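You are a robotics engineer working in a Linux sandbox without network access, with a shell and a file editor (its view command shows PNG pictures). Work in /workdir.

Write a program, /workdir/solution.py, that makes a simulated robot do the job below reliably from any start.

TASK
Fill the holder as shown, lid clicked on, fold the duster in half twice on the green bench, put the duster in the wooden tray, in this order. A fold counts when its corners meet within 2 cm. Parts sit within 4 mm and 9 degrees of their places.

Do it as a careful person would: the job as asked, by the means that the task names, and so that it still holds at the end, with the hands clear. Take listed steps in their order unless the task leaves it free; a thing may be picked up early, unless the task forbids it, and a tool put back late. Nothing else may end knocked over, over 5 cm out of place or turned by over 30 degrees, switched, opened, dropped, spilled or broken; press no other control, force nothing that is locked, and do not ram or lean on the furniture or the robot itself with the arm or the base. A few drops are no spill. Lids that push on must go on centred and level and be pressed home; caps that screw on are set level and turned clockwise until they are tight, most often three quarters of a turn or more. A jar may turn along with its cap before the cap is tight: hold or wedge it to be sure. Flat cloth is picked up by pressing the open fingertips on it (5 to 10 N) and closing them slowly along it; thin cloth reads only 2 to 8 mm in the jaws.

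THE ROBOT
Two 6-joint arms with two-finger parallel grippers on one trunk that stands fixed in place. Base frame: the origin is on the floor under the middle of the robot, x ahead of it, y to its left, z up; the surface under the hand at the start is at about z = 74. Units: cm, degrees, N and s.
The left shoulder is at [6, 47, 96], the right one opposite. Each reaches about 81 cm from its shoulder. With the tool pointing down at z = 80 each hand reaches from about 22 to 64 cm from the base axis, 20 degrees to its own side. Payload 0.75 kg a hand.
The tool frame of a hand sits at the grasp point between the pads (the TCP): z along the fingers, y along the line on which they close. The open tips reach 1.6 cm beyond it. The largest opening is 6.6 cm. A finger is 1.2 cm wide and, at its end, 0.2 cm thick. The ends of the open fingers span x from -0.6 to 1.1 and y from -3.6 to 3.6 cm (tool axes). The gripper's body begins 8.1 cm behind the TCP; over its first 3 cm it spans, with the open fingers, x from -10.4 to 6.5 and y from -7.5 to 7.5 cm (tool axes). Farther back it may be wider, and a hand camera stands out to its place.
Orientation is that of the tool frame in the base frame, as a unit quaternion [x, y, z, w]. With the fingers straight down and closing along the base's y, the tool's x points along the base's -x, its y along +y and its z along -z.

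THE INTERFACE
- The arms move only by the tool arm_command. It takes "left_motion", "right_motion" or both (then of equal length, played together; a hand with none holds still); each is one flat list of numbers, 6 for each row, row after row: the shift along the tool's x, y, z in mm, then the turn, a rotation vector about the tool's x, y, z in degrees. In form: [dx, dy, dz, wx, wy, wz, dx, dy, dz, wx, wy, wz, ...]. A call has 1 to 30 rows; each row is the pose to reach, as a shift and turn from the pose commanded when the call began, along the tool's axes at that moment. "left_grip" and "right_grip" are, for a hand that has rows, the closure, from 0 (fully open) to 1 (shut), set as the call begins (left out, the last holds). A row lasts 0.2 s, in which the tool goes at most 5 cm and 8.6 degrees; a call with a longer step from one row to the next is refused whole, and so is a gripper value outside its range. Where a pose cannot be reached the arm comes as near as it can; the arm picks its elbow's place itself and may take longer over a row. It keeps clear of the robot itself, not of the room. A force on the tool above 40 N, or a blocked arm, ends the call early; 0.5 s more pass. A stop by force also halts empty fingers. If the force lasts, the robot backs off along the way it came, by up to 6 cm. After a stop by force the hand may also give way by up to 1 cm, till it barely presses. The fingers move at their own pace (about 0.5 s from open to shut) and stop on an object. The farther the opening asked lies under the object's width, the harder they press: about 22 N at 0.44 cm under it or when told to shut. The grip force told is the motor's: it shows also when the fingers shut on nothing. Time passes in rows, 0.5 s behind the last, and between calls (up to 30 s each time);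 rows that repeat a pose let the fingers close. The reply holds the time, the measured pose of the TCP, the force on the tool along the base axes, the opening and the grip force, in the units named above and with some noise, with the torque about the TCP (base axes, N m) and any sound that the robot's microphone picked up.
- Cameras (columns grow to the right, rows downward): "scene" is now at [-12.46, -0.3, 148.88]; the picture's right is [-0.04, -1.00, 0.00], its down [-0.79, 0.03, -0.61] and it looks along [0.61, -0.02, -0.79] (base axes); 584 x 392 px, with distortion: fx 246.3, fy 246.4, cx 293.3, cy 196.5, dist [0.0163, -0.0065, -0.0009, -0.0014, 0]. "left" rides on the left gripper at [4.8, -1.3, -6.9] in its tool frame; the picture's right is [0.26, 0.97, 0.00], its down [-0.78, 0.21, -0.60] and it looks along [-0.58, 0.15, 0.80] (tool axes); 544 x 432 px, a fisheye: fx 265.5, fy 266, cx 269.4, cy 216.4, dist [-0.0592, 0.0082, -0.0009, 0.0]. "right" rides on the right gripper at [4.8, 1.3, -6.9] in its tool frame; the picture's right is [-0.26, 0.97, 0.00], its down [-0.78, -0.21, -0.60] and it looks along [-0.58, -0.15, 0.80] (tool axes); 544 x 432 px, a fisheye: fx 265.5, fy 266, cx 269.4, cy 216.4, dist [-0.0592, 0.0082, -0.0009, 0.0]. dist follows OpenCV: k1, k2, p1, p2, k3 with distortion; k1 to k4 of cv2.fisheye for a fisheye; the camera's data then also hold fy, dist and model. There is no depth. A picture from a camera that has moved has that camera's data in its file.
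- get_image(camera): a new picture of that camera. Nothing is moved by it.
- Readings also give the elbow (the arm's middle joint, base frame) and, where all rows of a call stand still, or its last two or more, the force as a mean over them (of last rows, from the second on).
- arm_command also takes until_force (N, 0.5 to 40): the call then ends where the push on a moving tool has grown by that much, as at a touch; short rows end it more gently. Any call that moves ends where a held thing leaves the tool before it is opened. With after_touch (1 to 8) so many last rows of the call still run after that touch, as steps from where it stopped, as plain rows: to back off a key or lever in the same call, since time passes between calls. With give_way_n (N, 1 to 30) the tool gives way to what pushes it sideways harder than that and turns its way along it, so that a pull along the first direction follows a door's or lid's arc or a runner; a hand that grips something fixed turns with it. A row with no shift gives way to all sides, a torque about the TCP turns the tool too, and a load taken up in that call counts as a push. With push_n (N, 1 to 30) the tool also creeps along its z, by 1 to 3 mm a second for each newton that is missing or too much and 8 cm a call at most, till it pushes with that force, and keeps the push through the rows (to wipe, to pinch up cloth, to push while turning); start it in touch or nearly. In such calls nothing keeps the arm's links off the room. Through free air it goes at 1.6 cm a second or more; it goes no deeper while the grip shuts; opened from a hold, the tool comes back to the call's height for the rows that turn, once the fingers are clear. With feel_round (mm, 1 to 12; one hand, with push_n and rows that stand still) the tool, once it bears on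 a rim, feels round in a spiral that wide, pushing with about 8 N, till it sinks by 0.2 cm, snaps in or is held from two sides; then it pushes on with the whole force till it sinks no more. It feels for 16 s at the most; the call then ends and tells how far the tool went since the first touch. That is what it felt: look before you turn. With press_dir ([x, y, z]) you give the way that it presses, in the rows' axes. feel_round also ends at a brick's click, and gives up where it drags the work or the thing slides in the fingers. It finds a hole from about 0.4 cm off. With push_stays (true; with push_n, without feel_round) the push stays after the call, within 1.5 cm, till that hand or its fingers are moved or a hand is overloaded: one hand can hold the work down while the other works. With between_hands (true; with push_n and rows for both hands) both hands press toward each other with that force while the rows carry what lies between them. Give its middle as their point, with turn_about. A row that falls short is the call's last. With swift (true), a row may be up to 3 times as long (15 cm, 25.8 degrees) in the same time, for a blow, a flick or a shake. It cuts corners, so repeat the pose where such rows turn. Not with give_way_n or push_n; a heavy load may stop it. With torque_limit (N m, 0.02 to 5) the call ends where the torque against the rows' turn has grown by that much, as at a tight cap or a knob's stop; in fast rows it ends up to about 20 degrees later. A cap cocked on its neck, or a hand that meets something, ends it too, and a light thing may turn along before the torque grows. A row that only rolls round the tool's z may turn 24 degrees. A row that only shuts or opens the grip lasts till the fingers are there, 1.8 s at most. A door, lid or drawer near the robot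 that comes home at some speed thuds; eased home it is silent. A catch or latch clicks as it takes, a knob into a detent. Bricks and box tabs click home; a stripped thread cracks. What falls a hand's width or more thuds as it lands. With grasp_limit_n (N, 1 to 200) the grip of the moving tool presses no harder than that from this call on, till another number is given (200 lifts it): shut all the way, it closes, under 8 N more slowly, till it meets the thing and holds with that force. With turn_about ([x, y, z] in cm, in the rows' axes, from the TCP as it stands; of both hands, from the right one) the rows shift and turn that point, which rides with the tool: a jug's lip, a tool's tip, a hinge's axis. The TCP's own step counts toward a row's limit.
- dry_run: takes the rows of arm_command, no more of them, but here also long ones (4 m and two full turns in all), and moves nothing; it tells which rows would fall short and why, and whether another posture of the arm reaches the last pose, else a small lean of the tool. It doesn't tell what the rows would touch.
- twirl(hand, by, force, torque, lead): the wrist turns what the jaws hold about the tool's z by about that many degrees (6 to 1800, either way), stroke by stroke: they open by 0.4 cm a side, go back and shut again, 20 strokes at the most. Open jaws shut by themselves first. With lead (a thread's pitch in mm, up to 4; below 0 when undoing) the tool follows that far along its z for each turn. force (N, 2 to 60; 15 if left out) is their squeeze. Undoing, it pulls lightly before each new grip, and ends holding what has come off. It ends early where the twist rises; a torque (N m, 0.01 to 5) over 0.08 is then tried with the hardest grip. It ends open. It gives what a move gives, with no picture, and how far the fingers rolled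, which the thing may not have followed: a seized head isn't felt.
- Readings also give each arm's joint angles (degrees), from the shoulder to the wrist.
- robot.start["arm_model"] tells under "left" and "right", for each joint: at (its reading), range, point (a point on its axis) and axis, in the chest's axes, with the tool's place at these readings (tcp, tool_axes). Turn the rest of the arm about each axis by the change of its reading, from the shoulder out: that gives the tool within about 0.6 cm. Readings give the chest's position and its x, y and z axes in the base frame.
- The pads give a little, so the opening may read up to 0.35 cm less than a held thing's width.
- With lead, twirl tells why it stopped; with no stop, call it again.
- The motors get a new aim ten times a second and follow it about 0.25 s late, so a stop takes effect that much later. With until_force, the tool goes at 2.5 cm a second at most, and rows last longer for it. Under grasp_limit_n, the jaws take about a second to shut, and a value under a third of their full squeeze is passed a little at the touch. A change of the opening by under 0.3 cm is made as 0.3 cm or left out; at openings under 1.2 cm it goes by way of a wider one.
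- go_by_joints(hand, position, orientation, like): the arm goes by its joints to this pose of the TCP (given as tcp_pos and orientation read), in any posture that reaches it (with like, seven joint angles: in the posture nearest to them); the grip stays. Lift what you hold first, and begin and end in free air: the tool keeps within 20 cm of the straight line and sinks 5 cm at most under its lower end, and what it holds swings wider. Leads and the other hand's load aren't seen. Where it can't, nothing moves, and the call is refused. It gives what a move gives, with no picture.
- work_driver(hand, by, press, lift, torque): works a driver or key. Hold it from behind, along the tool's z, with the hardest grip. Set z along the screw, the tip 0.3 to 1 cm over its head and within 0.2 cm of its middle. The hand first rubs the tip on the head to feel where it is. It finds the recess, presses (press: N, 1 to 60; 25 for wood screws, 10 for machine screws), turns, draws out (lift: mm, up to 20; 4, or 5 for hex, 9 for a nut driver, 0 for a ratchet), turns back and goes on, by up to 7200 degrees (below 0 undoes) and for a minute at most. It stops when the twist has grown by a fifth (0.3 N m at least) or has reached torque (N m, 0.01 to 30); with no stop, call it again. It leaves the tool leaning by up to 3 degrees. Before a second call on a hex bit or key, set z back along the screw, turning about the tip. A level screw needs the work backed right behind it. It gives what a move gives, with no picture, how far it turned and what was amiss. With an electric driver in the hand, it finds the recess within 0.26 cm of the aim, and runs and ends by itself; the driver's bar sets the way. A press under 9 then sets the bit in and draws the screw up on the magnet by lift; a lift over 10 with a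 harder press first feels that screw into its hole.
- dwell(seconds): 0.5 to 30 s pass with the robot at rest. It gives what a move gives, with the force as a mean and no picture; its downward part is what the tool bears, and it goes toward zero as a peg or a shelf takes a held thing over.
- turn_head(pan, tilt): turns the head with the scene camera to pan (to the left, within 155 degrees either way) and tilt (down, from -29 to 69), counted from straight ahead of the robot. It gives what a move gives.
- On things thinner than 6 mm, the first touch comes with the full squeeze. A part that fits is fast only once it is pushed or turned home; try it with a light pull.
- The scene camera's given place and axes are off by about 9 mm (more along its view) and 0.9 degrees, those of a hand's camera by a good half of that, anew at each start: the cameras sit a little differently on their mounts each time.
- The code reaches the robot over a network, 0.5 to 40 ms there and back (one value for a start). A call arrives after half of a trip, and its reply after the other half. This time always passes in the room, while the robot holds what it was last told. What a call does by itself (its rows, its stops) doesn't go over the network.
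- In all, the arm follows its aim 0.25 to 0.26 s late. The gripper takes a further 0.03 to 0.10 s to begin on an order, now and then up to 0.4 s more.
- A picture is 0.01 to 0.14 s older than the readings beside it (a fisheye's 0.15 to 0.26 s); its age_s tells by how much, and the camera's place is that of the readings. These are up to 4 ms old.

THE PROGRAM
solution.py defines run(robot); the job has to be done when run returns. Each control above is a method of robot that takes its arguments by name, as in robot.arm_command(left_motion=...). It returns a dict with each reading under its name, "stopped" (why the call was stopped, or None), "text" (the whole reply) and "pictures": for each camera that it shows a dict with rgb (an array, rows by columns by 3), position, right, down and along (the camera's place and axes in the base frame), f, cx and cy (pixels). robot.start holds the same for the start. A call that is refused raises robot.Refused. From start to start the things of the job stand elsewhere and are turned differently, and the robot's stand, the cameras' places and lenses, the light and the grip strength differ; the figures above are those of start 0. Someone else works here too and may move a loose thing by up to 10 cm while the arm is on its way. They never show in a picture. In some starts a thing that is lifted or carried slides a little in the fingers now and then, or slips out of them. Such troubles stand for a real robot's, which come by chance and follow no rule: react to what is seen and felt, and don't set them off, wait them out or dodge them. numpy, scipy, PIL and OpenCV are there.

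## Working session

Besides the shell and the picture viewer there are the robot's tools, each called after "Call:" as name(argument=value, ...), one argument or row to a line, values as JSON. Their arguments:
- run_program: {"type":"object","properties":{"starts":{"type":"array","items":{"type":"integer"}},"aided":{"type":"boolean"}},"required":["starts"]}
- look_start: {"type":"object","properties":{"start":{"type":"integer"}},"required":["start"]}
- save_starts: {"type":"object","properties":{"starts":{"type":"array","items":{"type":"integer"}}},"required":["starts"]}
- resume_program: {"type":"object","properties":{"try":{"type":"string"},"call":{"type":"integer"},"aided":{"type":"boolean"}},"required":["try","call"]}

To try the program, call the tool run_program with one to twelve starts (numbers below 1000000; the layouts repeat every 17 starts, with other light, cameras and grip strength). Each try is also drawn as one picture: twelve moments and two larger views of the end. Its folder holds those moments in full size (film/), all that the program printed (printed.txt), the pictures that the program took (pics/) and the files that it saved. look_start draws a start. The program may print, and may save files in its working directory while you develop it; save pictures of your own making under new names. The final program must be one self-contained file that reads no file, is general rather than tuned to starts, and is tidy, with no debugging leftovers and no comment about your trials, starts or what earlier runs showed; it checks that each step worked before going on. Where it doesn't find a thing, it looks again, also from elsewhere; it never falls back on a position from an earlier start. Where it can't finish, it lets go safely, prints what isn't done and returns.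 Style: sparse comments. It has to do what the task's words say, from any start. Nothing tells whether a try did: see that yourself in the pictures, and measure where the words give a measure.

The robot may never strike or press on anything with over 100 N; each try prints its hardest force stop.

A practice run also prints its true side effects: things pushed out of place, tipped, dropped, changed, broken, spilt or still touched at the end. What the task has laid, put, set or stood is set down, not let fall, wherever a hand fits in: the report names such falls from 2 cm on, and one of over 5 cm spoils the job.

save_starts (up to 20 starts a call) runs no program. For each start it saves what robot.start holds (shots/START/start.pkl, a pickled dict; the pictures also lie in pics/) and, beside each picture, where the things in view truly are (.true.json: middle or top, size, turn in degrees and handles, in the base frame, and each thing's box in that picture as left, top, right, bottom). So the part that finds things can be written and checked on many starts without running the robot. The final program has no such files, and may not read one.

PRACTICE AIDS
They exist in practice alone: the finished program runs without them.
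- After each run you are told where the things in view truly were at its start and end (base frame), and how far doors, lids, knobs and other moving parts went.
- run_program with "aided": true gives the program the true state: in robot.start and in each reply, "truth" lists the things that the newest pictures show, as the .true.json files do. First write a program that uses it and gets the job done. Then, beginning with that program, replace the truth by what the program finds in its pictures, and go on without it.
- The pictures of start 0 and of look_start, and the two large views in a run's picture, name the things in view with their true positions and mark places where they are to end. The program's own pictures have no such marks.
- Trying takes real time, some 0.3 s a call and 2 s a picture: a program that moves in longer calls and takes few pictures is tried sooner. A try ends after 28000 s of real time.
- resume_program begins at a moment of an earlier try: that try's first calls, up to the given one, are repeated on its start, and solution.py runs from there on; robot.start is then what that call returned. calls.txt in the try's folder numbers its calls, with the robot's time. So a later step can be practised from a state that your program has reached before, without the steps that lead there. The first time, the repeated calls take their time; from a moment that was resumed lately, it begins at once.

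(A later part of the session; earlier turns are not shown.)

```bash
cd /workdir && ls && wc -l src/*.py && cat mk.sh && cat src/core.py
```

```text
anchor.py
ba.py
camlib.py
colstat.py
crops.py
errfit.py
fric.py
grip.py
kin.py
lib.py
mk.sh
mont.py
pics
prof.py
runs
shots
show.py
solution.py
src
start0
t1.py
t10.py
t11.py
t2.py
t3.py
t4.py
t5.py
t6.py
t7.py
t8.py
t9.py
tab.py
tri.py
  158 src/cell.py
  241 src/core.py
   34 src/dev.py
  138 src/fill.py
  101 src/survey.py
   40 src/t_cloth1.py
   25 src/t_fill.py
   24 src/t_model.py
   22 src/t_mot.py
  478 src/vision.py
 1261 total
cd /workdir/src; cat core.py vision.py survey.py cell.py fill.py $(ls cloth.py 2>/dev/null) dev.py $1.py > ../solution.py; cd ..; python -c "import solution"
"""Fills the polish holder, folds the duster twice and lays it in the tray (cm, degrees, N)."""
import cv2
import numpy as np
from scipy.spatial.transform import Rotation

BENCH = 74.0
UP = np.array([0.0, 0.0, 1.0])
OPEN = 6.6
TIP = 1.65


class Trouble(Exception):
    """A step that could not be done."""


# ---------------------------------------------------------------- geometry

def turn(vector):
    return cv2.Rodrigues(np.radians(np.asarray(vector, float)))[0]


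def turn_of(matrix):
    return Rotation.from_matrix(matrix).as_rotvec(degrees=True)


def unit(v):
    v = np.asarray(v, float)
    return v / (np.linalg.norm(v, axis=-1, keepdims=True) + 1e-12)


def heading(v):
    return float(np.degrees(np.arctan2(v[1], v[0])))


def wrap(angle, period=360.0):
    return (angle + period / 2) % period - period / 2


class Pose:
    def __init__(self, p=(0, 0, 0), R=None):
        self.p = np.array(p, float)
        self.R = np.eye(3) if R is None else np.array(R, float)

    def __matmul__(self, other):
        return Pose(self(other.p), self.R @ other.R)

    def __call__(self, points):
        return np.asarray(points, float) @ self.R.T + self.p

    def inverse(self):
        return Pose(-self.R.T @ self.p, self.R.T)

    def shifted(self, shift):
        return Pose(self.p + shift, self.R)

    def at_height(self, z):
        return Pose([self.p[0], self.p[1], z], self.R)

    def nudged(self, x):
        return Pose(self.p + x[:3], turn(x[3:6]) @ self.R)

    def toward(self, other, share):
        spin = turn_of(other.R @ self.R.T)
        return Pose(self.p + share * (other.p - self.p), turn(share * spin) @ self.R)

    def gap(self, other):
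        return np.linalg.norm(other.p - self.p), np.linalg.norm(turn_of(other.R @ self.R.T))


def standing(x, y, yaw=0.0, z=BENCH):
    return Pose([x, y, z], turn([0, 0, yaw]))


def downward(yaw=0.0, lean=0.0):
    """Tool axes with the fingers down, the camera facing yaw and the tips swung that way by lean."""
    return turn([0, 0, yaw]) @ turn([0, -lean, 0]) @ np.diag([-1.0, 1.0, -1.0])


def line(a, b, step=3.0):
    far, spin = a.gap(b)
    n = int(max(1, np.ceil(far / step), np.ceil(spin / 5.5)))
    return [a.toward(b, (i + 1) / n) for i in range(n)]


# ---------------------------------------------------------------- arms

JOINTS = [0, 1, 3, 4, 5, 6]
DEAD_BAND = np.array([0.27, 0.63, 0.38, 0.04, 0.04, 0.28])
SAG = np.array([0.0, -0.27, 0.0, 0.0, 0.0, 0.0])


class Arm:
    """Kinematics of one arm, with the joint and camera offsets that calibration finds."""

    def __init__(self, start, side):
        model = start["arm_model"][side]
        chest = Pose(start["chest position"], np.array(start["chest axes"]).T)
        self.side = side
        self.zero = np.array(model["at"])[JOINTS]
        self.limits = np.array(model["range"])[JOINTS]
        self.points = chest(np.array(model["point"])[JOINTS])
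        self.axes = unit(np.array(model["axis"])[JOINTS] @ chest.R.T)
        tool_axes = Rotation.from_matrix(np.array(model["tool_axes"]).T).as_matrix()
        self.tool = chest @ Pose(model["tcp"], tool_axes)
        self.shoulder = self.points[1]
        self.offsets = np.zeros(6)
        self.lag = np.zeros(6)
        self.read(start)
        self.mount = self.forward(self.q).inverse() @ camera_pose(start["pictures"][side])
        self.eye = self.mount

    def read(self, reply):
        side = self.side
        told = Pose(reply[side + "_tcp_pos"], Rotation.from_quat(reply[side + "_orientation"]).as_matrix())
        self.q = self.solve(told, np.array(reply[side + "_joint angles"])[JOINTS])[0]
        self.width = reply[side + "_width"]
        self.force = np.array(reply.get(side + "_mean force", reply[side + "_wrist_force"]))

    def chain(self, q):
        frame, axes, points = Pose(), [], []
        for axis, point, angle in zip(self.axes, self.points, q - self.zero):
            axes.append(frame.R @ axis)
            points.append(frame(point))
            R = turn(axis * angle)
            frame = frame @ Pose(point - R @ point, R)
        return frame @ self.tool, np.array(axes), np.array(points)

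    def forward(self, q):
        return self.chain(q)[0]

    def solve(self, goal, q):
        q = np.array(q, float)
        for _ in range(40):
            pose, axes, points = self.chain(q)
            J = np.c_[np.cross(axes, pose.p - points), 10 * axes].T
            error = np.r_[goal.p - pose.p, 10 * np.radians(turn_of(goal.R @ pose.R.T))]
            if np.abs(error).max() < 2e-3:
                return q, True
            step = np.degrees(np.linalg.solve(J.T @ J + 0.02 * np.eye(6), J.T @ error))
            q += step * min(1.0, 20.0 / np.abs(step).max())
        return q, False

    @property
    def pose(self):
        return self.forward(self.q + self.offsets)

    def posture(self, pose, seed=None):
        """Joint readings that put the tool at pose, or None where that is out of easy reach."""
        if seed is None:
            waist = heading(pose.p - self.shoulder) - heading(self.tool.p - self.shoulder)
            seed = np.array([self.zero[0] + waist * self.axes[0][2], 25, 85, 0, 70, 0.0])
            seed[5] = wrap(turn_of(self.forward(seed).R.T @ pose.R)[2] * (self.axes[5] @ self.tool.R[:, 2]))
        q, found = self.solve(pose, seed + self.offsets)
        q = q - self.offsets
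        inside = (q > self.limits[:, 0] + 4).all() and (q < self.limits[:, 1] - 4).all()
        return q if found and inside and q[2] > 14 and q[4] > 10 else None

    def joint_path(self, poses, q=None):
        path, q = [], self.q if q is None else q
        for pose in poses:
            q = self.posture(pose, q)
            if q is None:
                raise Trouble(f"the {self.side} hand can't reach {pose.p.round(1)}")
            path.append(q)
        return path

    def rows(self, path, settle):
        """Rows that lead each joint by its dead band, so that the tool itself follows the path."""
        base = self.forward(self.q + self.lag + SAG).inverse()
        last, lead, aims = self.q, np.zeros(6), []
        for q in path:
            lead = np.where(np.abs(q - last) > 0.02, np.sign(q - last) * DEAD_BAND, lead)
            aims.append(q + lead)
            last = q
        if settle:
            aims += [aims[-1], aims[-1], last]
        steps = [base @ self.forward(aim + SAG) for aim in aims]
        self.aim = aims[-1]
        return [float(v) for s in steps for v in np.r_[10 * s.p, turn_of(s.R)]]


def camera_pose(picture):
    axes = np.array([picture["right"], picture["down"], picture["along"]]).T
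    return Pose(picture["position"], Rotation.from_matrix(axes).as_matrix())


class Rig:
    def __init__(self, robot):
        self.robot = robot
        self.left, self.right = Arm(robot.start, "left"), Arm(robot.start, "right")
        self.arms = (self.left, self.right)

    def call(self, control, **arguments):
        try:
            reply = getattr(self.robot, control)(**arguments)
        except self.robot.Refused as refusal:
            raise Trouble(f"{control} was refused: {refusal}")
        for arm in self.arms:
            arm.read(reply)
        return reply

    def play(self, paths, settle=True, pressing=False, **options):
        """Runs joint paths of equal length; pressing keeps what the arms fell short as their lag."""
        count = len(next(iter(paths.values())))
        for first in range(0, count, 26):
            final = first + 26 >= count
            motions = {arm.side + "_motion": arm.rows(path[first:first + 26], settle and final)
                       for arm, path in paths.items()}
            before = {arm: arm.q for arm in paths}
            reply = self.call("arm_command", **motions, **options)
            for arm, path in paths.items():
                if reply["stopped"]:
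                    arm.lag = np.clip(arm.q - before[arm], -DEAD_BAND, DEAD_BAND)
                elif pressing or not (settle and final):
                    arm.lag = arm.aim - arm.q
                else:
                    arm.lag = np.clip(0.4 * (arm.aim - arm.q), -0.2, 0.2)
            if reply["stopped"]:
                break
        return reply

    def follow(self, arm, poses, step=3.0, **options):
        path, last = [], arm.pose
        for pose in poses:
            path += line(last, pose, step)
            last = pose
        return self.play({arm: arm.joint_path(path)}, **options)

    def go(self, arm, *poses, within=None, **options):
        reply = self.follow(arm, poses, **options)
        for _ in range(4 if within else 0):
            far, spin = arm.pose.gap(poses[-1])
            if reply["stopped"] or far + spin / 8 < within:
                break
            reply = self.follow(arm, poses[-1:])
        return reply

    def grip(self, arm, width, rows=1, **options):
        closure = float(np.clip(1 - width / OPEN, 0, 1))
        return self.call("arm_command", **{arm.side + "_motion": [0.0] * 6 * rows, arm.side + "_grip": closure},
                         **options)
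```

```bash
cd /workdir && cat src/vision.py
```

```text
# ---------------------------------------------------------------- pictures

# Ranges of log(red/green), log(green/blue) and log(green), each counted from the bench's own colour.
COLOURS = {
    "green": ((-0.2, 0.07), (-0.12, 0.12), (-0.8, 0.5)),
    "yellow": ((0.12, 0.5), (0.27, 3.0), (-0.3, 2.0)),
    "red": ((0.4, 3.0), (-0.25, 0.08), (-2.0, 0.6)),
    "walnut": ((0.22, 0.5), (-0.08, 0.1), (-0.65, 0.2)),
    "umber": ((0.2, 0.6), (-0.1, 0.22), (-3.0, -0.6)),
    "amber": ((0.45, 1.0), (0.22, 1.5), (-1.3, 0.2)),
    "cream": ((0.11, 0.32), (-0.03, 0.26), (-0.4, 2.0)),
    "straw": ((0.18, 0.4), (0.2, 0.48), (-0.6, 2.0)),
    "beech": ((0.3, 0.56), (0.1, 0.32), (-1.1, 0.7)),
    "black": ((0.0, 0.26), (-0.22, 0.12), (-3.0, -0.85)),
    "grey": ((0.04, 0.2), (-0.26, -0.08), (-1.3, 0.3)),
    "paper": ((0.06, 0.32), (-0.3, -0.03), (0.25, 2.0)),
}

# The finger on the +y side with the jaws shut: corners of its sections, from the tip to the carriage.
FINGER = [((-0.19, 0.78), (0.0, 0.23), TIP), ((-2.15, 1.9), (0.52, 2.5), -3.75),
          ((-2.5, 2.75), (0.6, 2.9), -4.7), ((-2.6, 2.9), (0.6, 3.0), -5.5), ((-2.6, 2.3), (0.6, 3.0), -6.6)]
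FINGER_LINES = [((-0.19, -0.01, TIP), (-1.8, 0.43, -2.8), (0, 1, 0)),
                ((0.77, 0.23, TIP), (1.68, 2.11, -2.8), (-0.5, -1, 0)),
                ((-0.15, -0.01, TIP), (0.8, -0.01, TIP), (0, 0, -1))]


def sample(image, pixels, how=cv2.INTER_LINEAR):
    flat = np.asarray(pixels, np.float32).reshape(-1, 2)
    grid = np.zeros((len(flat) // 512 + 1, 512, 2), np.float32)
    grid.reshape(-1, 2)[:len(flat)] = flat
    values = cv2.remap(image, grid, None, how).reshape(-1, *image.shape[2:])
    return values[:len(flat)].reshape(pixels.shape[:-1] + image.shape[2:])


class View:
    """One picture, with its lens, its colours and the pixels that the hand leaves free."""

    def __init__(self, picture, arm=None):
        self.lens = picture
        self.told = self.pose = camera_pose(picture)
        self.arm = arm
        rgb = np.ascontiguousarray(picture["rgb"], np.uint8)
        lab = cv2.cvtColor(rgb.astype(np.float32) / 255, cv2.COLOR_RGB2LAB)
        self.lab = cv2.GaussianBlur(lab * np.float32([1.5, 1.5, 1.5]), (0, 0), 0.6)
        logs = np.log(cv2.GaussianBlur(rgb.astype(np.float32), (0, 0), 0.7) + 12)
        self.tones = np.dstack([logs[..., 0] - logs[..., 1], logs[..., 1] - logs[..., 2], logs[..., 1]])
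        self.maps = {}
        self.lit = np.ones(rgb.shape[:2], np.uint8)
        if arm:
            self.width, self.q = arm.width, arm.q
            rows, columns = np.indices(self.lit.shape)
            radius = np.hypot(columns - picture["cx"], rows - picture["cy"])
            rim = np.percentile(radius[rgb.max(2) > 45], 99.5)
            self.lit = (radius < rim).astype(np.uint8)
        self.free = self.lit
        self.refresh()
        self.tones -= self.bench_tone()

    def refresh(self):
        if not self.arm:
            return
        self.tool = self.arm.forward(self.q + self.arm.offsets)
        self.pose = self.tool @ self.arm.eye
        hidden = np.zeros_like(self.lit)
        for side in (-1, 1):
            rings = [np.array([[x, side * (y + self.width / 2), z] for x in xs for y in ys]) for xs, ys, z in FINGER]
            for a, b in zip(rings, rings[1:]):
                for s in np.arange(4) / 4:
                    piece = np.r_[a + s * (b - a), a + (s + 0.25) * (b - a)]
                    cv2.fillConvexPoly(hidden, cv2.convexHull(self.project(self.tool(piece)).astype(np.int32)), 1)
        for y in np.arange(-8, 8, 1.0):
            rail = np.array([[x, y + dy, z] for x in (-3.8, 2.5) for dy in (0, 1) for z in (-6.2, -8)])
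            cv2.fillConvexPoly(hidden, cv2.convexHull(self.project(self.tool(rail)).astype(np.int32)), 1)
        self.free = self.lit & (1 - cv2.dilate(hidden, np.ones((7, 7), np.uint8)))

    def bench_tone(self):
        spots = np.mgrid[25:95:0.7, -65:65:0.7, BENCH:BENCH + 1].reshape(3, -1).T
        pixels = self.project(spots)
        tones = sample(self.tones, pixels[self.sees(pixels)])
        if len(tones) < 50:
            tones = self.tones[self.free > 0]
        unlike = tones[:, 0] + np.maximum(0, np.abs(tones[:, 1] - 0.17) - 0.15) + np.maximum(0, 4.2 - tones[:, 2])
        tone = np.median(tones[unlike <= np.percentile(unlike, 12)], 0)
        for _ in range(4):
            near = (np.abs(tones - tone) < (0.07, 0.07, 0.5)).all(1)
            tone = np.median(tones[near], 0) if near.any() else tone
        return tone

    def project(self, points):
        x, y, z = np.moveaxis((points - self.pose.p) @ self.pose.R, -1, 0)
        k = self.lens["dist"]
        if self.lens["model"] == "fisheye":
            radius = np.hypot(x, y) + 1e-9
            angle = np.minimum(np.arctan2(radius, z), 1.8)
            a2 = angle * angle
            gain = angle * (1 + a2 * (k[0] + a2 * (k[1] + a2 * (k[2] + a2 * k[3])))) / radius
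            x, y = x * gain, y * gain
        else:
            z = np.maximum(z, 0.5 * np.hypot(x, y))
            x, y = x / z, y / z
            r2 = x * x + y * y
            gain = 1 + r2 * (k[0] + r2 * k[1])
            x, y = (x * gain + 2 * k[2] * x * y + k[3] * (r2 + 2 * x * x),
                    y * gain + 2 * k[3] * x * y + k[2] * (r2 + 2 * y * y))
        return np.stack([x * self.lens["f"] + self.lens["cx"], y * self.lens["fy"] + self.lens["cy"]], -1)

    def sees(self, pixels):
        return sample(self.free, pixels, cv2.INTER_NEAREST) > 0

    def likeness(self, colours):
        """How well each pixel fits one of the colours named, from 0 to 1."""
        if colours not in self.maps:
            fits = []
            for name in colours.split():
                low, high = np.float32(COLOURS[name]).T
                beyond = np.maximum(0, np.maximum(low - self.tones, self.tones - high)) / np.float32([0.045, 0.05, 0.15])
                fits.append(np.exp(-(beyond ** 2).sum(2)))
            self.maps[colours] = np.max(fits, 0)
        return self.maps[colours]


# ---------------------------------------------------------------- shapes

class Body:
    """A rigid thing. Its surface is given as points, its edges as points with the face beside them."""

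    symmetry = halo = None

    def __init__(self, name):
        self.name = name
        self.pose = None
        self.skin_rows, self.edge_rows, self.colours = [], [], []

    def colour_index(self, colours):
        if colours not in self.colours:
            self.colours.append(colours)
        return self.colours.index(colours)

    def add_skin(self, points, normals, colours):
        index = np.full(len(points), self.colour_index(colours))
        self.skin_rows.append(np.c_[points, np.broadcast_to(normals, points.shape), index])

    def add_edge(self, points, tangents, inward, normals, colours):
        vectors = [np.broadcast_to(v, points.shape) for v in (tangents, inward, normals)]
        self.edge_rows.append(np.column_stack([points, *vectors, np.full(len(points), self.colour_index(colours))]))

    def add_border(self, corners, normal, colours, spacing, sign=1):
        """Straight edges round a face, or with sign -1 round a hole in it."""
        corners = np.array(corners, float)
        for a, b in zip(corners, np.roll(corners, -1, 0)):
            n = max(2, int(np.linalg.norm(b - a) / spacing))
            inward = unit(np.cross(normal, b - a))
            inward *= sign * np.sign(inward @ (corners.mean(0) - a))
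            self.add_edge(a + np.outer((np.arange(n) + 1) / (n + 1), b - a), unit(b - a), inward, normal, colours)

    def add_block(self, half_x, half_y, height, top, sides, spacing):
        foot = np.array([[half_x, half_y, 0], [-half_x, half_y, 0], [-half_x, -half_y, 0], [half_x, -half_y, 0]])
        self.add_border(foot + height * UP, UP, top, spacing)
        for a, b in zip(foot, np.roll(foot, -1, 0)) if sides else ():
            self.add_border([a, b, b + height * UP, a + height * UP], unit(a + b), sides, spacing)

    def finish(self):
        self.skin, self.edges = np.vstack(self.skin_rows), np.vstack(self.edge_rows)

    def contour(self, eye):
        """The edges seen from eye, in the body's own frame."""
        facing = (unit(eye - self.edges[:, :3]) * self.edges[:, 9:12]).sum(1)
        return self.edges[facing > 0.12]

    def surround(self, R, rays):
        """Points just outside the outline, where the bench is expected to show."""
        if self.halo is not None:
            return self.halo @ R.T
        axis = R[:, 2]
        across = unit(np.cross(axis, rays))[:, None]
        ahead = unit(np.cross(rays, across[:, 0]))[:, None]
        levels = np.linspace(0, self.height, 5)[:, None] * axis
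        wide = 1.2 * self.radius + 0.5
        long = wide * np.abs(rays @ axis)[:, None, None] + 0.5
        return np.concatenate([levels + wide * across, levels - wide * across,
                               levels[-1] + long * ahead, levels[0] - long * ahead], 1)

    def depth_outside(self, points):
        """Roughly how far points in the body's own frame lie outside it."""
        across = np.abs(points[..., :2]) - self.half
        along = np.abs(points[..., 2] - self.height / 2) - self.height / 2
        beyond = np.concatenate([across, along[..., None]], -1)
        return np.linalg.norm(np.maximum(beyond, 0), axis=-1) + np.minimum(beyond.max(-1), 0)

    def hides(self, points, eye):
        rays = points[:, None] + unit(eye - points)[:, None] * (0.2 + 16 * np.linspace(0, 1, 36)[:, None] ** 1.6)
        return (self.depth_outside(self.pose.inverse()(rays)) < -0.04).any(1)


def ring(n):
    angles = (np.arange(n) + 0.5) * 2 * np.pi / n
    out = np.c_[np.cos(angles), np.sin(angles), np.zeros(n)]
    return out, np.cross(UP, out)


class Turned(Body):
    """A round thing, from its profile: rows of radius, height and the colours up to the next row."""

    def __init__(self, name, profile):
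        super().__init__(name)
        self.radii, self.levels = np.array([row[:2] for row in profile], float).T
        self.radius, self.height = self.radii.max(), self.levels.max()
        self.bands = []
        for i, (r0, z0, colours) in enumerate(profile[:-1]):
            if not colours:
                continue
            r1, z1 = profile[i + 1][:2]
            length = np.hypot(r1 - r0, z1 - z0)
            dr, dz = (r1 - r0) / length, (z1 - z0) / length
            self.bands.append((r0, z0, dr, dz, length, self.colour_index(colours)))
            for r, z, sign, neighbour in ((r0, z0, 1, profile[i - 1]), (r1, z1, -1, profile[i + 1])):
                if r > 0 and neighbour[2] != colours:
                    out, along = ring(int(12 + 14 * r))
                    self.add_edge(r * out + z * UP, along, sign * (dr * out + dz * UP), dz * out - dr * UP, colours)
            n = int(np.ceil(length / 1.0))
            for s in (np.arange(n) + 0.5) * length / n:
                out = ring(int(4 + 4 * (r0 + s * dr)))[0]
                self.add_skin((r0 + s * dr) * out + (z0 + s * dz) * UP, dz * out - dr * UP, colours)
        self.finish()

    def contour(self, eye):
        rows = [super().contour(eye)]
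        for r0, z0, dr, dz, length, index in self.bands:
            cosine = (r0 + dr * (eye[2] - z0) / (dz + 1e-9)) / np.hypot(*eye[:2])
            if abs(cosine) > 0.92 or length < 0.6:
                continue
            s = np.arange(0.2, length - 0.1, 0.3)[:, None]
            for angle in np.arctan2(eye[1], eye[0]) + np.array([-1, 1]) * np.arccos(cosine):
                out = np.array([np.cos(angle), np.sin(angle), 0])
                normal, along = dz * out - dr * UP, dr * out + dz * UP
                rest = np.tile(np.r_[along, -normal, normal, index], (len(s), 1))
                rows.append(np.c_[r0 * out + z0 * UP + s * along, rest])
        return np.vstack(rows)

    def depth_outside(self, points):
        z = points[..., 2]
        across = np.hypot(points[..., 0], points[..., 1]) - np.interp(z, self.levels[:-1], self.radii[:-1])
        along = np.abs(z - self.height / 2) - self.height / 2
        return np.hypot(np.maximum(across, 0), np.maximum(along, 0)) + np.minimum(np.maximum(across, along), 0)


class Stick(Body):
    symmetry, half, radius, height = 90, (0.8, 0.8), 0.8, 6.2

    def __init__(self, name, colours):
        super().__init__(name)
        self.add_block(0.78, 0.78, 6.17, colours, colours, 0.25)
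        for yaw in range(0, 360, 90):
            face = np.array([[0.8, y, z] for y in (-0.35, 0.35) for z in np.arange(0.6, 6, 1.0)])
            self.add_skin(face @ turn([0, 0, yaw]).T, turn([0, 0, yaw])[:, 0], colours)
        self.add_skin(0.45 * ring(4)[0] + self.height * UP, UP, colours)
        self.finish()


class Holder(Body):
    """The block's +y end has the tin's socket; its +x side is the far one in the leaflet."""

    symmetry, half, height = 360, (4.0, 11.5), 2.38
    sockets = {"tin": (0, 7.6, 2.7), "bottle": (0, 0.8, 1.9), "brush": (0, -4.6, 1.5),
               "pale stick": (-2.1, -9.4, 0.9), "dark stick": (2.1, -9.4, 0.9)}

    def __init__(self):
        super().__init__("holder")
        self.add_block(*self.half, self.height, "walnut", None, 0.4)
        top = np.mgrid[-3.3:3.4:1.1, -10.8:10.9:1.2, self.height:self.height + 1].reshape(3, -1).T
        for name, (x, y, r) in self.sockets.items():
            centre = np.array([x, y, self.height])
            if "stick" in name:
                self.add_border(centre + r * 2 ** 0.5 * ring(4)[0], UP, "walnut", 0.25, -1)
            else:
                out, along = ring(int(12 + 14 * r))
                self.add_edge(centre + r * out, along, out, UP, "walnut")
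            self.add_skin(centre + 0.5 * r * ring(10)[0], UP, "umber walnut" if r > 2 else "umber")
            top = top[np.linalg.norm(top - centre, axis=1) > r + 0.4]
        self.add_skin(top, UP, "walnut")
        self.finish()
        self.halo = halo(4.9, 12.4, self.height)


class Tray(Body):
    symmetry, half, height, floor = 90, (12.5, 12.5), 3.0, 0.5

    def __init__(self):
        super().__init__("tray")
        self.add_block(*self.half, self.height, "beech walnut", "beech umber", 0.7)
        self.edges = np.vstack(self.edge_rows)
        self.edge_rows = [self.edges[np.abs(self.edges[:, :2]).min(1) < 11]]
        self.add_skin(np.mgrid[-11.5:11.6:2.3, -11.5:11.6:2.3, 2.5:3].reshape(3, -1).T, UP, "beech umber walnut")
        self.finish()
        self.halo = halo(14.0, 14.0, 1.5)


class Leaflet(Body):
    """An A3 card that leans back; its frame lies in the middle of its foot."""

    slope = np.array([0.451, 0.0, 0.892])

    def __init__(self):
        super().__init__("leaflet")
        normal, side = np.array([-0.892, 0.0, 0.451]), np.array([0.0, 1.0, 0.0])
        corners = [21 * side, -21 * side, 29.7 * self.slope - 21 * side, 29.7 * self.slope + 21 * side]
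        self.add_border(corners, normal, "paper", 1.0)
        self.add_skin(np.array([s * self.slope + y * side for s in (1, 2, 9, 16, 28) for y in range(-20, 21, 2)]), normal, "paper")
        self.finish()
        self.halo = np.array([[-1.5, y, 0] for y in range(-20, 21, 2)] + [[x, y, 0] for x in range(0, 12) for y in (-23, 23)])

    def depth_outside(self, points):
        x, y, z = np.moveaxis(points, -1, 0)
        return np.max([0.451 * z - 0.892 * x, np.abs(y) - 21, z - 26.6], 0)


def halo(half_x, half_y, z):
    """Points just outside a block, where the bench is expected to show."""
    xs, ys = np.arange(-half_x, half_x, 1.0), np.arange(-half_y, half_y, 1.0)
    return np.array([[s * x, s * half_y, z] for x in xs for s in (-1, 1)] + [[s * half_x, s * y, z] for y in ys for s in (-1, 1)])


class Fingers(Body):
    """The outline of both fingers, in the tool frame."""

    def __init__(self, width):
        super().__init__("fingers")
        for side in (-1, 1):
            for a, b, inward in FINGER_LINES:
                a, b = (np.array([x, side * (y + width / 2), z]) for x, y, z in (a, b))
                n = int(5 * np.linalg.norm(b - a))
                points = a + np.outer((np.arange(n) + 1) / (n + 1), b - a)
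                self.add_edge(points, unit(b - a), np.multiply(inward, (1, side, 1)), UP, "black grey")
        self.edges = np.vstack(self.edge_rows)

    def contour(self, eye):
        return self.edges



def make_parts():
    return [
        Turned("tin", [(2.6, 0, None), (2.6, 1.3, "red beech"), (2.6, 2.9, None), (2.6, 4.1, None),
                       (2.48, 4.2, "yellow"), (0, 4.2, None)]),
        Turned("lid", [(2.85, 0.03, "red"), (2.85, 1.1, None), (2.8, 1.18, "red walnut"), (0, 1.2, None)]),
        Turned("bottle", [(1.8, 0.05, "umber black amber"), (1.8, 1.9, "cream"), (1.8, 5.1, "amber"),
                          (1.8, 6.0, "amber"), (0.85, 7.5, None), (1.03, 7.7, "black"), (1.03, 9.3, "grey black"),
                          (0, 9.4, None)]),
        Turned("brush", [(1.4, 0.05, "beech umber"), (1.4, 2.0, "beech umber"), (0.85, 5.0, "beech umber"),
                         (1.1, 6.5, None), (1.12, 8.15, "cream straw"), (1.38, 10.9, None), (1.3, 11.15, "cream"),
                         (0, 11.2, None)]),
        Stick("pale stick", "straw cream"),
        Stick("dark stick", "umber walnut"),
    ]


# ---------------------------------------------------------------- finding and fitting

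def appearance(body, R, places, views, others=()):
    """For each place: how well the body shows there, turned by R (1 at best), and how much of it is in view."""
    points, normals, index = body.skin[:, :3] @ R.T, body.skin[:, 3:6] @ R.T, body.skin[:, 6]
    gains, weights = np.zeros(len(places)), np.zeros(len(places))
    for view in views:
        free = view.free & (1 - covered(view, others))
        ray = unit(view.pose.p - places - points.mean(0))
        facing = np.maximum(ray @ normals.T - 0.1, 0)
        pixels = view.project(places[:, None] + points)
        weight = facing * sample(free, pixels, cv2.INTER_NEAREST) / (facing.sum(1)[:, None] + 1e-6)
        fit = np.zeros(weight.shape)
        for i, colours in enumerate(body.colours):
            fit[:, index == i] = sample(view.likeness(colours), pixels[:, index == i])
        share = weight.sum(1)
        pixels = view.project(places[:, None] + body.surround(R, ray))
        around = sample(free, pixels, cv2.INTER_NEAREST)
        clutter = (around * (1 - sample(view.likeness("green"), pixels))).sum(1)
        gains += (weight * (2 * fit - 1)).sum(1) - 0.7 * share * (clutter + 0.5) / (around.sum(1) + 1)
        weights += share
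    return gains / (weights + 0.15 * len(views) ** 0.5), weights


def covered(view, bodies):
    mask = np.zeros_like(view.free)
    for body in bodies:
        points = body.pose(np.r_[body.skin[:, :3], body.edges[:, :3]])
        cv2.fillConvexPoly(mask, cv2.convexHull(view.project(points).astype(np.int32)), 1)
    return mask


def search(body, views, xs, ys, turns, z=BENCH, others=()):
    """The best score and pose of the body on a grid of places, for any of the rotations given."""
    places = np.array([[x, y, z] for x in xs for y in ys])
    best = (-np.inf, None)
    for R in turns:
        scores = appearance(body, R, places, views, others)[0]
        if scores.max() > best[0]:
            best = (scores.max(), Pose(places[scores.argmax()], R))
    return best


def search_near(body, views, pose, reach, step, yaws=(0,), others=()):
    offsets = np.arange(-reach, reach + step / 2, step)
    turns = [turn([0, 0, yaw]) @ pose.R for yaw in yaws]
    return search(body, views, pose.p[0] + offsets, pose.p[1] + offsets, turns, pose.p[2], others)


def match_edges(body, pose, view, reach, others):
    """Pairs the body's visible edge points with the picture's edges within reach pixels."""
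    rows = body.contour(pose.inverse()(view.pose.p))
    points = pose(rows[:, :3])
    pixels = view.project(points)
    own = isinstance(body, Fingers)
    keep = sample(view.lit if own else view.free, pixels, cv2.INTER_NEAREST) > 0
    for other in others:
        keep[keep] = ~other.hides(points[keep], view.pose.p)
    if isinstance(body, Turned):
        before, body.pose = body.pose, pose
        keep[keep] = ~body.hides(points[keep], view.pose.p)
        body.pose = before
    rows, points, pixels = rows[keep], points[keep], pixels[keep]
    along = unit(view.project(points + 0.01 * rows[:, 3:6] @ pose.R.T) - pixels)
    across = np.c_[-along[:, 1], along[:, 0]]
    across *= np.sign((across * (view.project(points + 0.01 * rows[:, 6:9] @ pose.R.T) - pixels)).sum(1))[:, None]
    steps = np.arange(-reach - 1.0, reach + 1.1, 0.5)
    track = pixels[:, None] + across[:, None] * steps[:, None]
    profile = sum(sample(view.lab, track + k * along[:, None]) for k in (-1.2, 0, 1.2)) / 3
    slope = np.linalg.norm(profile[:, 2:] - profile[:, :-2], axis=2)
    steps, track = steps[1:-1], track[:, 1:-1]
    fit = np.zeros(slope.shape)
    for i, colours in enumerate(body.colours):
        mine = rows[:, 12] == i
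        fit[mine] = sample(view.likeness(colours), track[mine] + 2 * across[mine, None])
    peak = np.zeros(slope.shape, bool)
    peak[:, 1:-1] = (slope[:, 1:-1] >= slope[:, :-2]) & (slope[:, 1:-1] > slope[:, 2:])
    peak &= sample(view.lit if own else view.free, track, cv2.INTER_NEAREST) > 0
    merit = peak * (slope > 3) * np.sqrt(slope) * (0.25 + fit) * np.exp(-0.5 * (steps / reach) ** 2)
    n, i = np.arange(len(rows)), np.clip(merit.argmax(1), 1, len(steps) - 2)
    a, b, c = slope[n, i - 1], slope[n, i], slope[n, i + 1]
    found = merit[n, i] > 0
    offset = steps[i] + 0.25 * (a - c) / np.minimum(a - 2 * b + c, -1e-6)
    weight = np.minimum(b / 10, 1) * (0.3 + 0.7 * fit[n, i])
    return rows[found, :3], (pixels + across * offset[:, None])[found], across[found], weight[found], len(rows)


class Fit:
    """A body's pose fitted to the edges in views; spread is how far it may stray (cm and degrees)."""

    def __init__(self, body, views, guess, spread, reaches=(6, 4, 2.5, 2), others=(), pivot=(0, 0, 0), start=None):
        stiffness = np.diag(1 / np.square(spread))
        pose = start or guess
        for reach in reaches:
            matches = [match_edges(body, pose, view, reach, others) for view in views]
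            for _ in range(4):
                J, misses, weights = self.equations(pose, pivot, views, matches)
                scale = max(0.5, reach / 4)
                weights = weights / (1 + (misses / scale) ** 2) / (2.5 * scale) ** 2
                self.information = J.T @ (J * weights[:, None])
                strayed = np.r_[pose(pivot) - guess(pivot), turn_of(pose.R @ guess.R.T)]
                x = -np.linalg.solve(self.information + stiffness, J.T @ (weights * misses) + stiffness @ strayed)
                R = turn(x[3:]) @ pose.R
                pose = Pose(pose(pivot) + x[:3] - R @ pivot, R)
        self.pose = pose
        self.expected = sum(match[4] for match in matches)
        self.support = (np.abs(misses) < 1.0).sum() / max(self.expected, 25)
        self.doubt = np.sqrt(np.diag(np.linalg.inv(self.information + stiffness)))

    @staticmethod
    def equations(pose, pivot, views, matches):
        blocks = []
        for view, (local, pixels, across, weight, _) in zip(views, matches):
            points = pose(local)
            now = view.project(points)
            slope = np.column_stack([((view.project(points + 1e-3 * e) - now) * across).sum(1) / 1e-3 for e in np.eye(3)])
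            spin = np.radians(np.cross(points - pose(pivot), slope))
            blocks.append(np.c_[slope, spin, ((now - pixels) * across).sum(1), weight])
        table = np.vstack(blocks)
        return table[:, :6], table[:, 6], table[:, 7]
```

```bash
cd /workdir && cat src/survey.py src/cell.py
```

```text
# ---------------------------------------------------------------- calibration

def find_eye(view):
    """Sets where the hand camera really sits, from the outline of the open fingers."""
    arm, fingers = view.arm, Fingers(view.width)
    tool = view.pose @ arm.mount.inverse()
    fits = [Fit(fingers, [view], tool.shifted(tool.R @ (x, y, z)), [0.6] * 3 + [0.3] * 3, (25, 15, 8, 4, 2, 2), pivot=arm.mount.p)
            for x in (-0.6, 0.6) for y in (-0.3, 0.3) for z in (-0.9, 0, 0.9)]
    best = max(fits, key=lambda fit: fit.support)
    best = Fit(fingers, [view], tool, [0.5] * 3 + [0.3] * 3, (2, 2), pivot=arm.mount.p, start=best.pose)
    if best.support > 0.6:
        arm.eye = best.pose.inverse() @ view.pose
    view.refresh()
    return best.support > 0.6


class Sighting:
    """A landmark's pose as one view shows it, with the weight that this deserves."""

    def __init__(self, view, body, fit):
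        self.view, self.body = view, body
        self.axes = view.pose.R
        self.camera = fit.pose.inverse() @ view.pose
        self.seen = fit.pose
        play = np.square([0.12] * 3 + [0.15] * 3 if view.arm else [0.03] * 6)
        self.whiten = np.linalg.cholesky(np.linalg.inv(np.linalg.inv(fit.information + 1e-3 * np.eye(6)) + np.diag(play))).T

    def misfit(self, camera, landmark):
        shown, told = self.seen @ self.camera, self.seen @ landmark.inverse() @ camera
        return self.whiten @ np.r_[told.p - shown.p, turn_of(told.R @ shown.R.T)]


class Survey:
    """Finds the joint offsets and camera errors that make all sightings of the landmarks agree."""

    def __init__(self, arms):
        self.arms = arms
        self.sightings = []
        self.eyes = {arm: arm.eye for arm in arms}
        self.x = np.zeros(12 * len(arms) + 6)
        self.spread = np.r_[np.tile([3, 1.5, 1.5, 4, 2, 4] + [0.1] * 3 + [0.2] * 3, len(arms)), [1.0] * 3 + [0.8] * 3]

    def head_pose(self, view, x=None):
        x = self.x if x is None else x
        return view.told @ Pose().nudged(x[-6:])

    def sight(self, view, body, others=(), rough=False):
        """Adds a sighting of a landmark; with rough, the view may be off by several degrees."""
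        guesses = [body.pose]
        if rough:
            found = search_near(body, [view], body.pose, 6, 1.0, range(-12, 13, 4), others)[1]
            guesses = [search_near(body, [view], found, 1, 0.33, (-2, 0, 2), others)[1]]
        spread = [1.5] * 3 + [4.0] * 3 if view.arm else [1.0] * 6
        fits = [Fit(body, [view], guess, spread, reaches, others, guess.inverse()(view.pose.p))
                for guess in guesses for reaches in ((12, 8, 6, 4, 2.5, 2), (5, 4, 3, 2.5, 2))]
        fit = max(fits, key=lambda fit: fit.support)
        if fit.support < 0.55 or fit.expected < 60:
            return None
        self.sightings.append(Sighting(view, body, fit))
        return fit

    def solve(self):
        bodies = list({sighting.body.name: sighting.body for sighting in self.sightings}.values())
        count = len(self.x)

        def unpack(x):
            hands = {arm: (x[12 * i:12 * i + 6], self.eyes[arm].nudged(x[12 * i + 6:12 * i + 12]))
                     for i, arm in enumerate(self.arms)}
            return hands, {body: standing(*row) for body, row in zip(bodies, x[count:].reshape(-1, 3))}

        def misfits(x):
            hands, places = unpack(x)
            rows = [x[:count] / self.spread]
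            for sighting in self.sightings:
                view = sighting.view
                if view.arm:
                    offsets, eye = hands[view.arm]
                    camera = view.arm.forward(view.q + offsets) @ eye
                else:
                    camera = self.head_pose(view, x[:count])
                rows.append(sighting.misfit(camera, places[sighting.body]))
            return np.concatenate(rows)

        x = np.r_[self.x, np.ravel([[*body.pose.p[:2], heading(body.pose.R[:, 0])] for body in bodies])]
        for scale in (30, 8, 3, 3):
            now = misfits(x)
            J = np.array([(misfits(x + 1e-3 * e) - now) / 1e-3 for e in np.eye(len(x))]).T
            step = np.zeros(len(x))
            for _ in range(6):
                self.sizes = np.linalg.norm((now + J @ step)[count:].reshape(-1, 6), axis=1)
                weights = np.r_[np.ones(count), np.repeat(1 / (1 + (self.sizes / scale) ** 2), 6)]
                step = -np.linalg.solve(J.T @ (J * weights[:, None]), J.T @ (weights * now))
            x = x + step
        self.x = x[:count]
        hands, places = unpack(x)
        for arm in self.arms:
            arm.offsets, arm.eye = hands[arm]
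        for body in bodies:
            body.pose = places[body]


# ---------------------------------------------------------------- the bench and what stands on it

def lattice(xs, ys, zs, spacing=1.1):
    axes = [np.linspace(low, high, 1 + int(np.ceil((high - low) / spacing))) for low, high in (xs, ys)]
    return np.array(np.meshgrid(*axes, zs)).reshape(3, -1).T


def hand_points(width):
    """Points over the gripper, its camera and the wrist, in the tool frame."""
    levels = [row[2] for row in FINGER][::-1]
    xs, ys = (np.array([row[i] for row in FINGER])[::-1] for i in (0, 1))
    finger = np.array([[x, y + width / 2, z] for z in np.arange(TIP, -6.6, -0.68)
                       for x in np.linspace(*(np.interp(z, levels, column) for column in xs.T), 4)
                       for y in (np.interp(z, levels, column) for column in ys.T)])
    return np.vstack([finger, finger * (1, -1, 1), lattice((-3.8, 2.5), (-7.7, 7.7), [-6.5]),
                      lattice((-3.8, 2.5), (-7.7, 7.7), [-10], 3), lattice((3.5, 6.6), (-2.6, 2.6), [-6.3]),
                      lattice((-11.8, -3.5), (-2.5, 2.5), [-8.7]), lattice((-11.8, 6), (-4, 4), [-14, -20], 4)])


class Cell:
    """What the robot knows of the bench, and the moves that keep clear of it."""

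    def __init__(self, robot):
        self.robot = robot
        self.rig = Rig(robot)
        self.holder, self.tray, self.leaflet = Holder(), Tray(), Leaflet()
        self.parts = make_parts()
        self.seated = []
        self.survey = None

    def bodies(self, *without):
        return [body for body in (self.holder, self.tray, self.leaflet, *self.parts)
                if body.pose is not None and body not in without]

    def look(self, arm=None):
        camera = arm.side if arm else "scene"
        view = View(self.robot.get_image(camera=camera)["pictures"][camera], arm)
        if self.survey and not arm:
            view.pose = self.survey.head_pose(view)
        return view

    def clearance(self, poses, points, *without):
        spots = np.concatenate([pose(points) for pose in poses])
        gaps = [body.depth_outside(body.pose.inverse()(spots)).min() for body in self.bodies(*without)]
        trunk = np.maximum(spots[:, 0] - 21, spots[:, 2] - 84).min()
        return min([trunk] + gaps)

    def route(self, arm, goal, load=None):
        """A joint path up, across and down, at the lowest height that clears everything."""
        points, start = hand_points(arm.width), arm.pose
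        if load:
            points = np.r_[points, load.held(load.edges[::3, :3])]
        for height in np.arange(max(start.p[2], goal.p[2]), 108, 1.0):
            up, over = start.at_height(height), goal.at_height(height)
            first, last = arm.posture(up, arm.q), arm.posture(over)
            if first is None or last is None:
                continue
            far = np.linalg.norm(over.p - up.p)
            n = int(np.ceil(max(far / 3.0, up.gap(over)[1] / 5.5, np.abs(last - first).max() / 6, 1)))
            across = [first + (last - first) * (i + 1) / n for i in range(n)]
            poses = [arm.forward(first + (last - first) * s + arm.offsets) for s in np.linspace(0, 1, 2 * n + 1)]
            low = min(pose(points)[:, 2].min() for pose in poses)
            if low > BENCH + 1.2 and self.clearance(poses, points, load) > 1.3:
                rise = arm.joint_path(line(start, up)) + [first] if height > start.p[2] + 0.3 else []
                fall = [last] + arm.joint_path(line(over, goal), last) if height > goal.p[2] + 0.3 else []
                return rise + across + fall
        raise Trouble(f"the {arm.side} hand has no clear way to {goal.p.round(1)}")

    def travel(self, arm, goal, load=None, **options):
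        return self.rig.play({arm: self.route(arm, goal, load)}, **options)

    def vantage(self, arm, spot, yaw=0.0, lean=0.0):
        """Moves to the nearest free pose to the one given, and takes a picture there."""
        back = unit((arm.shoulder - spot) * (1, 1, 0))
        for retreat in (0, 2, -2, 4, -4, 6, -6, 9, -9, 12, 16, 20):
            pose = Pose(spot + retreat * back, downward(yaw, lean))
            if arm.posture(pose) is not None and self.clearance([pose], hand_points(OPEN)) > 2.5:
                self.travel(arm, pose)
                break
        return self.look(arm)

    def park(self, *arms):
        for arm in arms:
            self.travel(arm, Pose([30, 1.1 * arm.shoulder[1], 102], downward()))

    # ------------------------------------------------------------ first looks

    def find_fixture(self, body, view, xs, ys, yaws):
        others = self.bodies(body)
        score, pose = search(body, [view], xs, ys, [turn([0, 0, yaw]) for yaw in yaws], others=others)
        pose = search_near(body, [view], pose, 1.5, 0.5, range(-6, 7, 2), others)[1]
        fit = Fit(body, [view], pose, [2, 2, 0.01, 0.01, 0.01, 5], (4, 3, 2, 1.5))
        print(body.name, round(score, 2), round(fit.support, 2), fit.pose.p)
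        if score > 0.1 and fit.support > 0.5:
            body.pose = fit.pose

    def take_stock(self):
        rig = self.rig
        unsure = [arm for arm in rig.arms if not find_eye(View(self.robot.start["pictures"][arm.side], arm))]
        self.park(*rig.arms)
        for arm in unsure:
            find_eye(self.look(arm))
        self.survey = Survey(rig.arms)
        for pan, tilt in ((0, 48), (15, 42), (-15, 55)):
            rig.call("turn_head", pan=pan, tilt=tilt)
            view = self.look()
            if self.holder.pose is None:
                self.find_fixture(self.holder, view, np.arange(30, 76), np.arange(-5, 66), range(-40, 41, 10))
            if self.tray.pose is None:
                self.find_fixture(self.tray, view, np.arange(28, 76, 1.5), np.arange(-72, 10, 1.5), range(-45, 45, 9))
            if self.leaflet.pose is None:
                self.find_fixture(self.leaflet, view, np.arange(45, 105, 1.5), np.arange(-10, 70, 2), range(-36, 37, 6))
            for landmark in self.bodies(self.leaflet):
                self.survey.sight(view, landmark)
            if self.holder.pose and self.tray.pose:
                return view
        raise Trouble("the holder or the tray is not to be seen")

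    def calibrate(self, arm, landmark, stations):
        """Looks at a landmark from stations round it (x, y, z, yaw, lean) to learn the arm's errors."""
        views, seen = [], 0
        for x, y, z, yaw, lean in stations:
            views.append(self.vantage(arm, landmark.pose.p + (x, y, z), yaw, lean))
            fit = self.survey.sight(views[-1], landmark, rough=seen < 3)
            if fit:
                seen += 1
                self.survey.solve()
        print(arm.side, seen, arm.offsets, self.survey.sizes)
        if seen < 3:
            raise Trouble(f"the {arm.side} hand's camera can't make out the {landmark.name}")
        for view in views:
            view.refresh()
        return views

    # ------------------------------------------------------------ loose parts

    def refine(self, part, views, guess, reach=0.5):
        """The part's pose on the bench near guess, if the views bear it out."""
        others = self.bodies(part, self.leaflet)
        yaws = range(-45, 45, 15) if part.symmetry else (0,)
        score, pose = search_near(part, views, guess, reach, reach / 4, yaws, [o for o in others if o in self.parts])
        fit = Fit(part, views, pose, [0.5, 0.5, 0.01, 0.01, 0.01, 15 if part.symmetry else 0.01], (5, 3, 2, 2), others)
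        print("  refine", part.name, round(score, 2), round(fit.support, 2), fit.expected, fit.pose.p)
        return fit.pose if score > 0.2 and fit.support > 0.4 else None

    def locate(self, parts, views):
        centre = self.holder.pose.p
        places = lattice((max(20, centre[0] - 38), centre[0] + 14), (centre[1] - 32, centre[1] + 32), [BENCH], 0.7)
        for part in parts:
            part.pose = None
        for part in parts:
            free = np.ones(len(places), bool)
            for other in self.bodies(self.leaflet):
                free &= other.depth_outside(other.pose.inverse()(places + 0.6 * UP)) > 0.6 * part.radius
            scores = appearance(part, np.eye(3), places[free], views)[0]
            part.pose = self.refine(part, views, Pose(places[free][scores.argmax()]))
```

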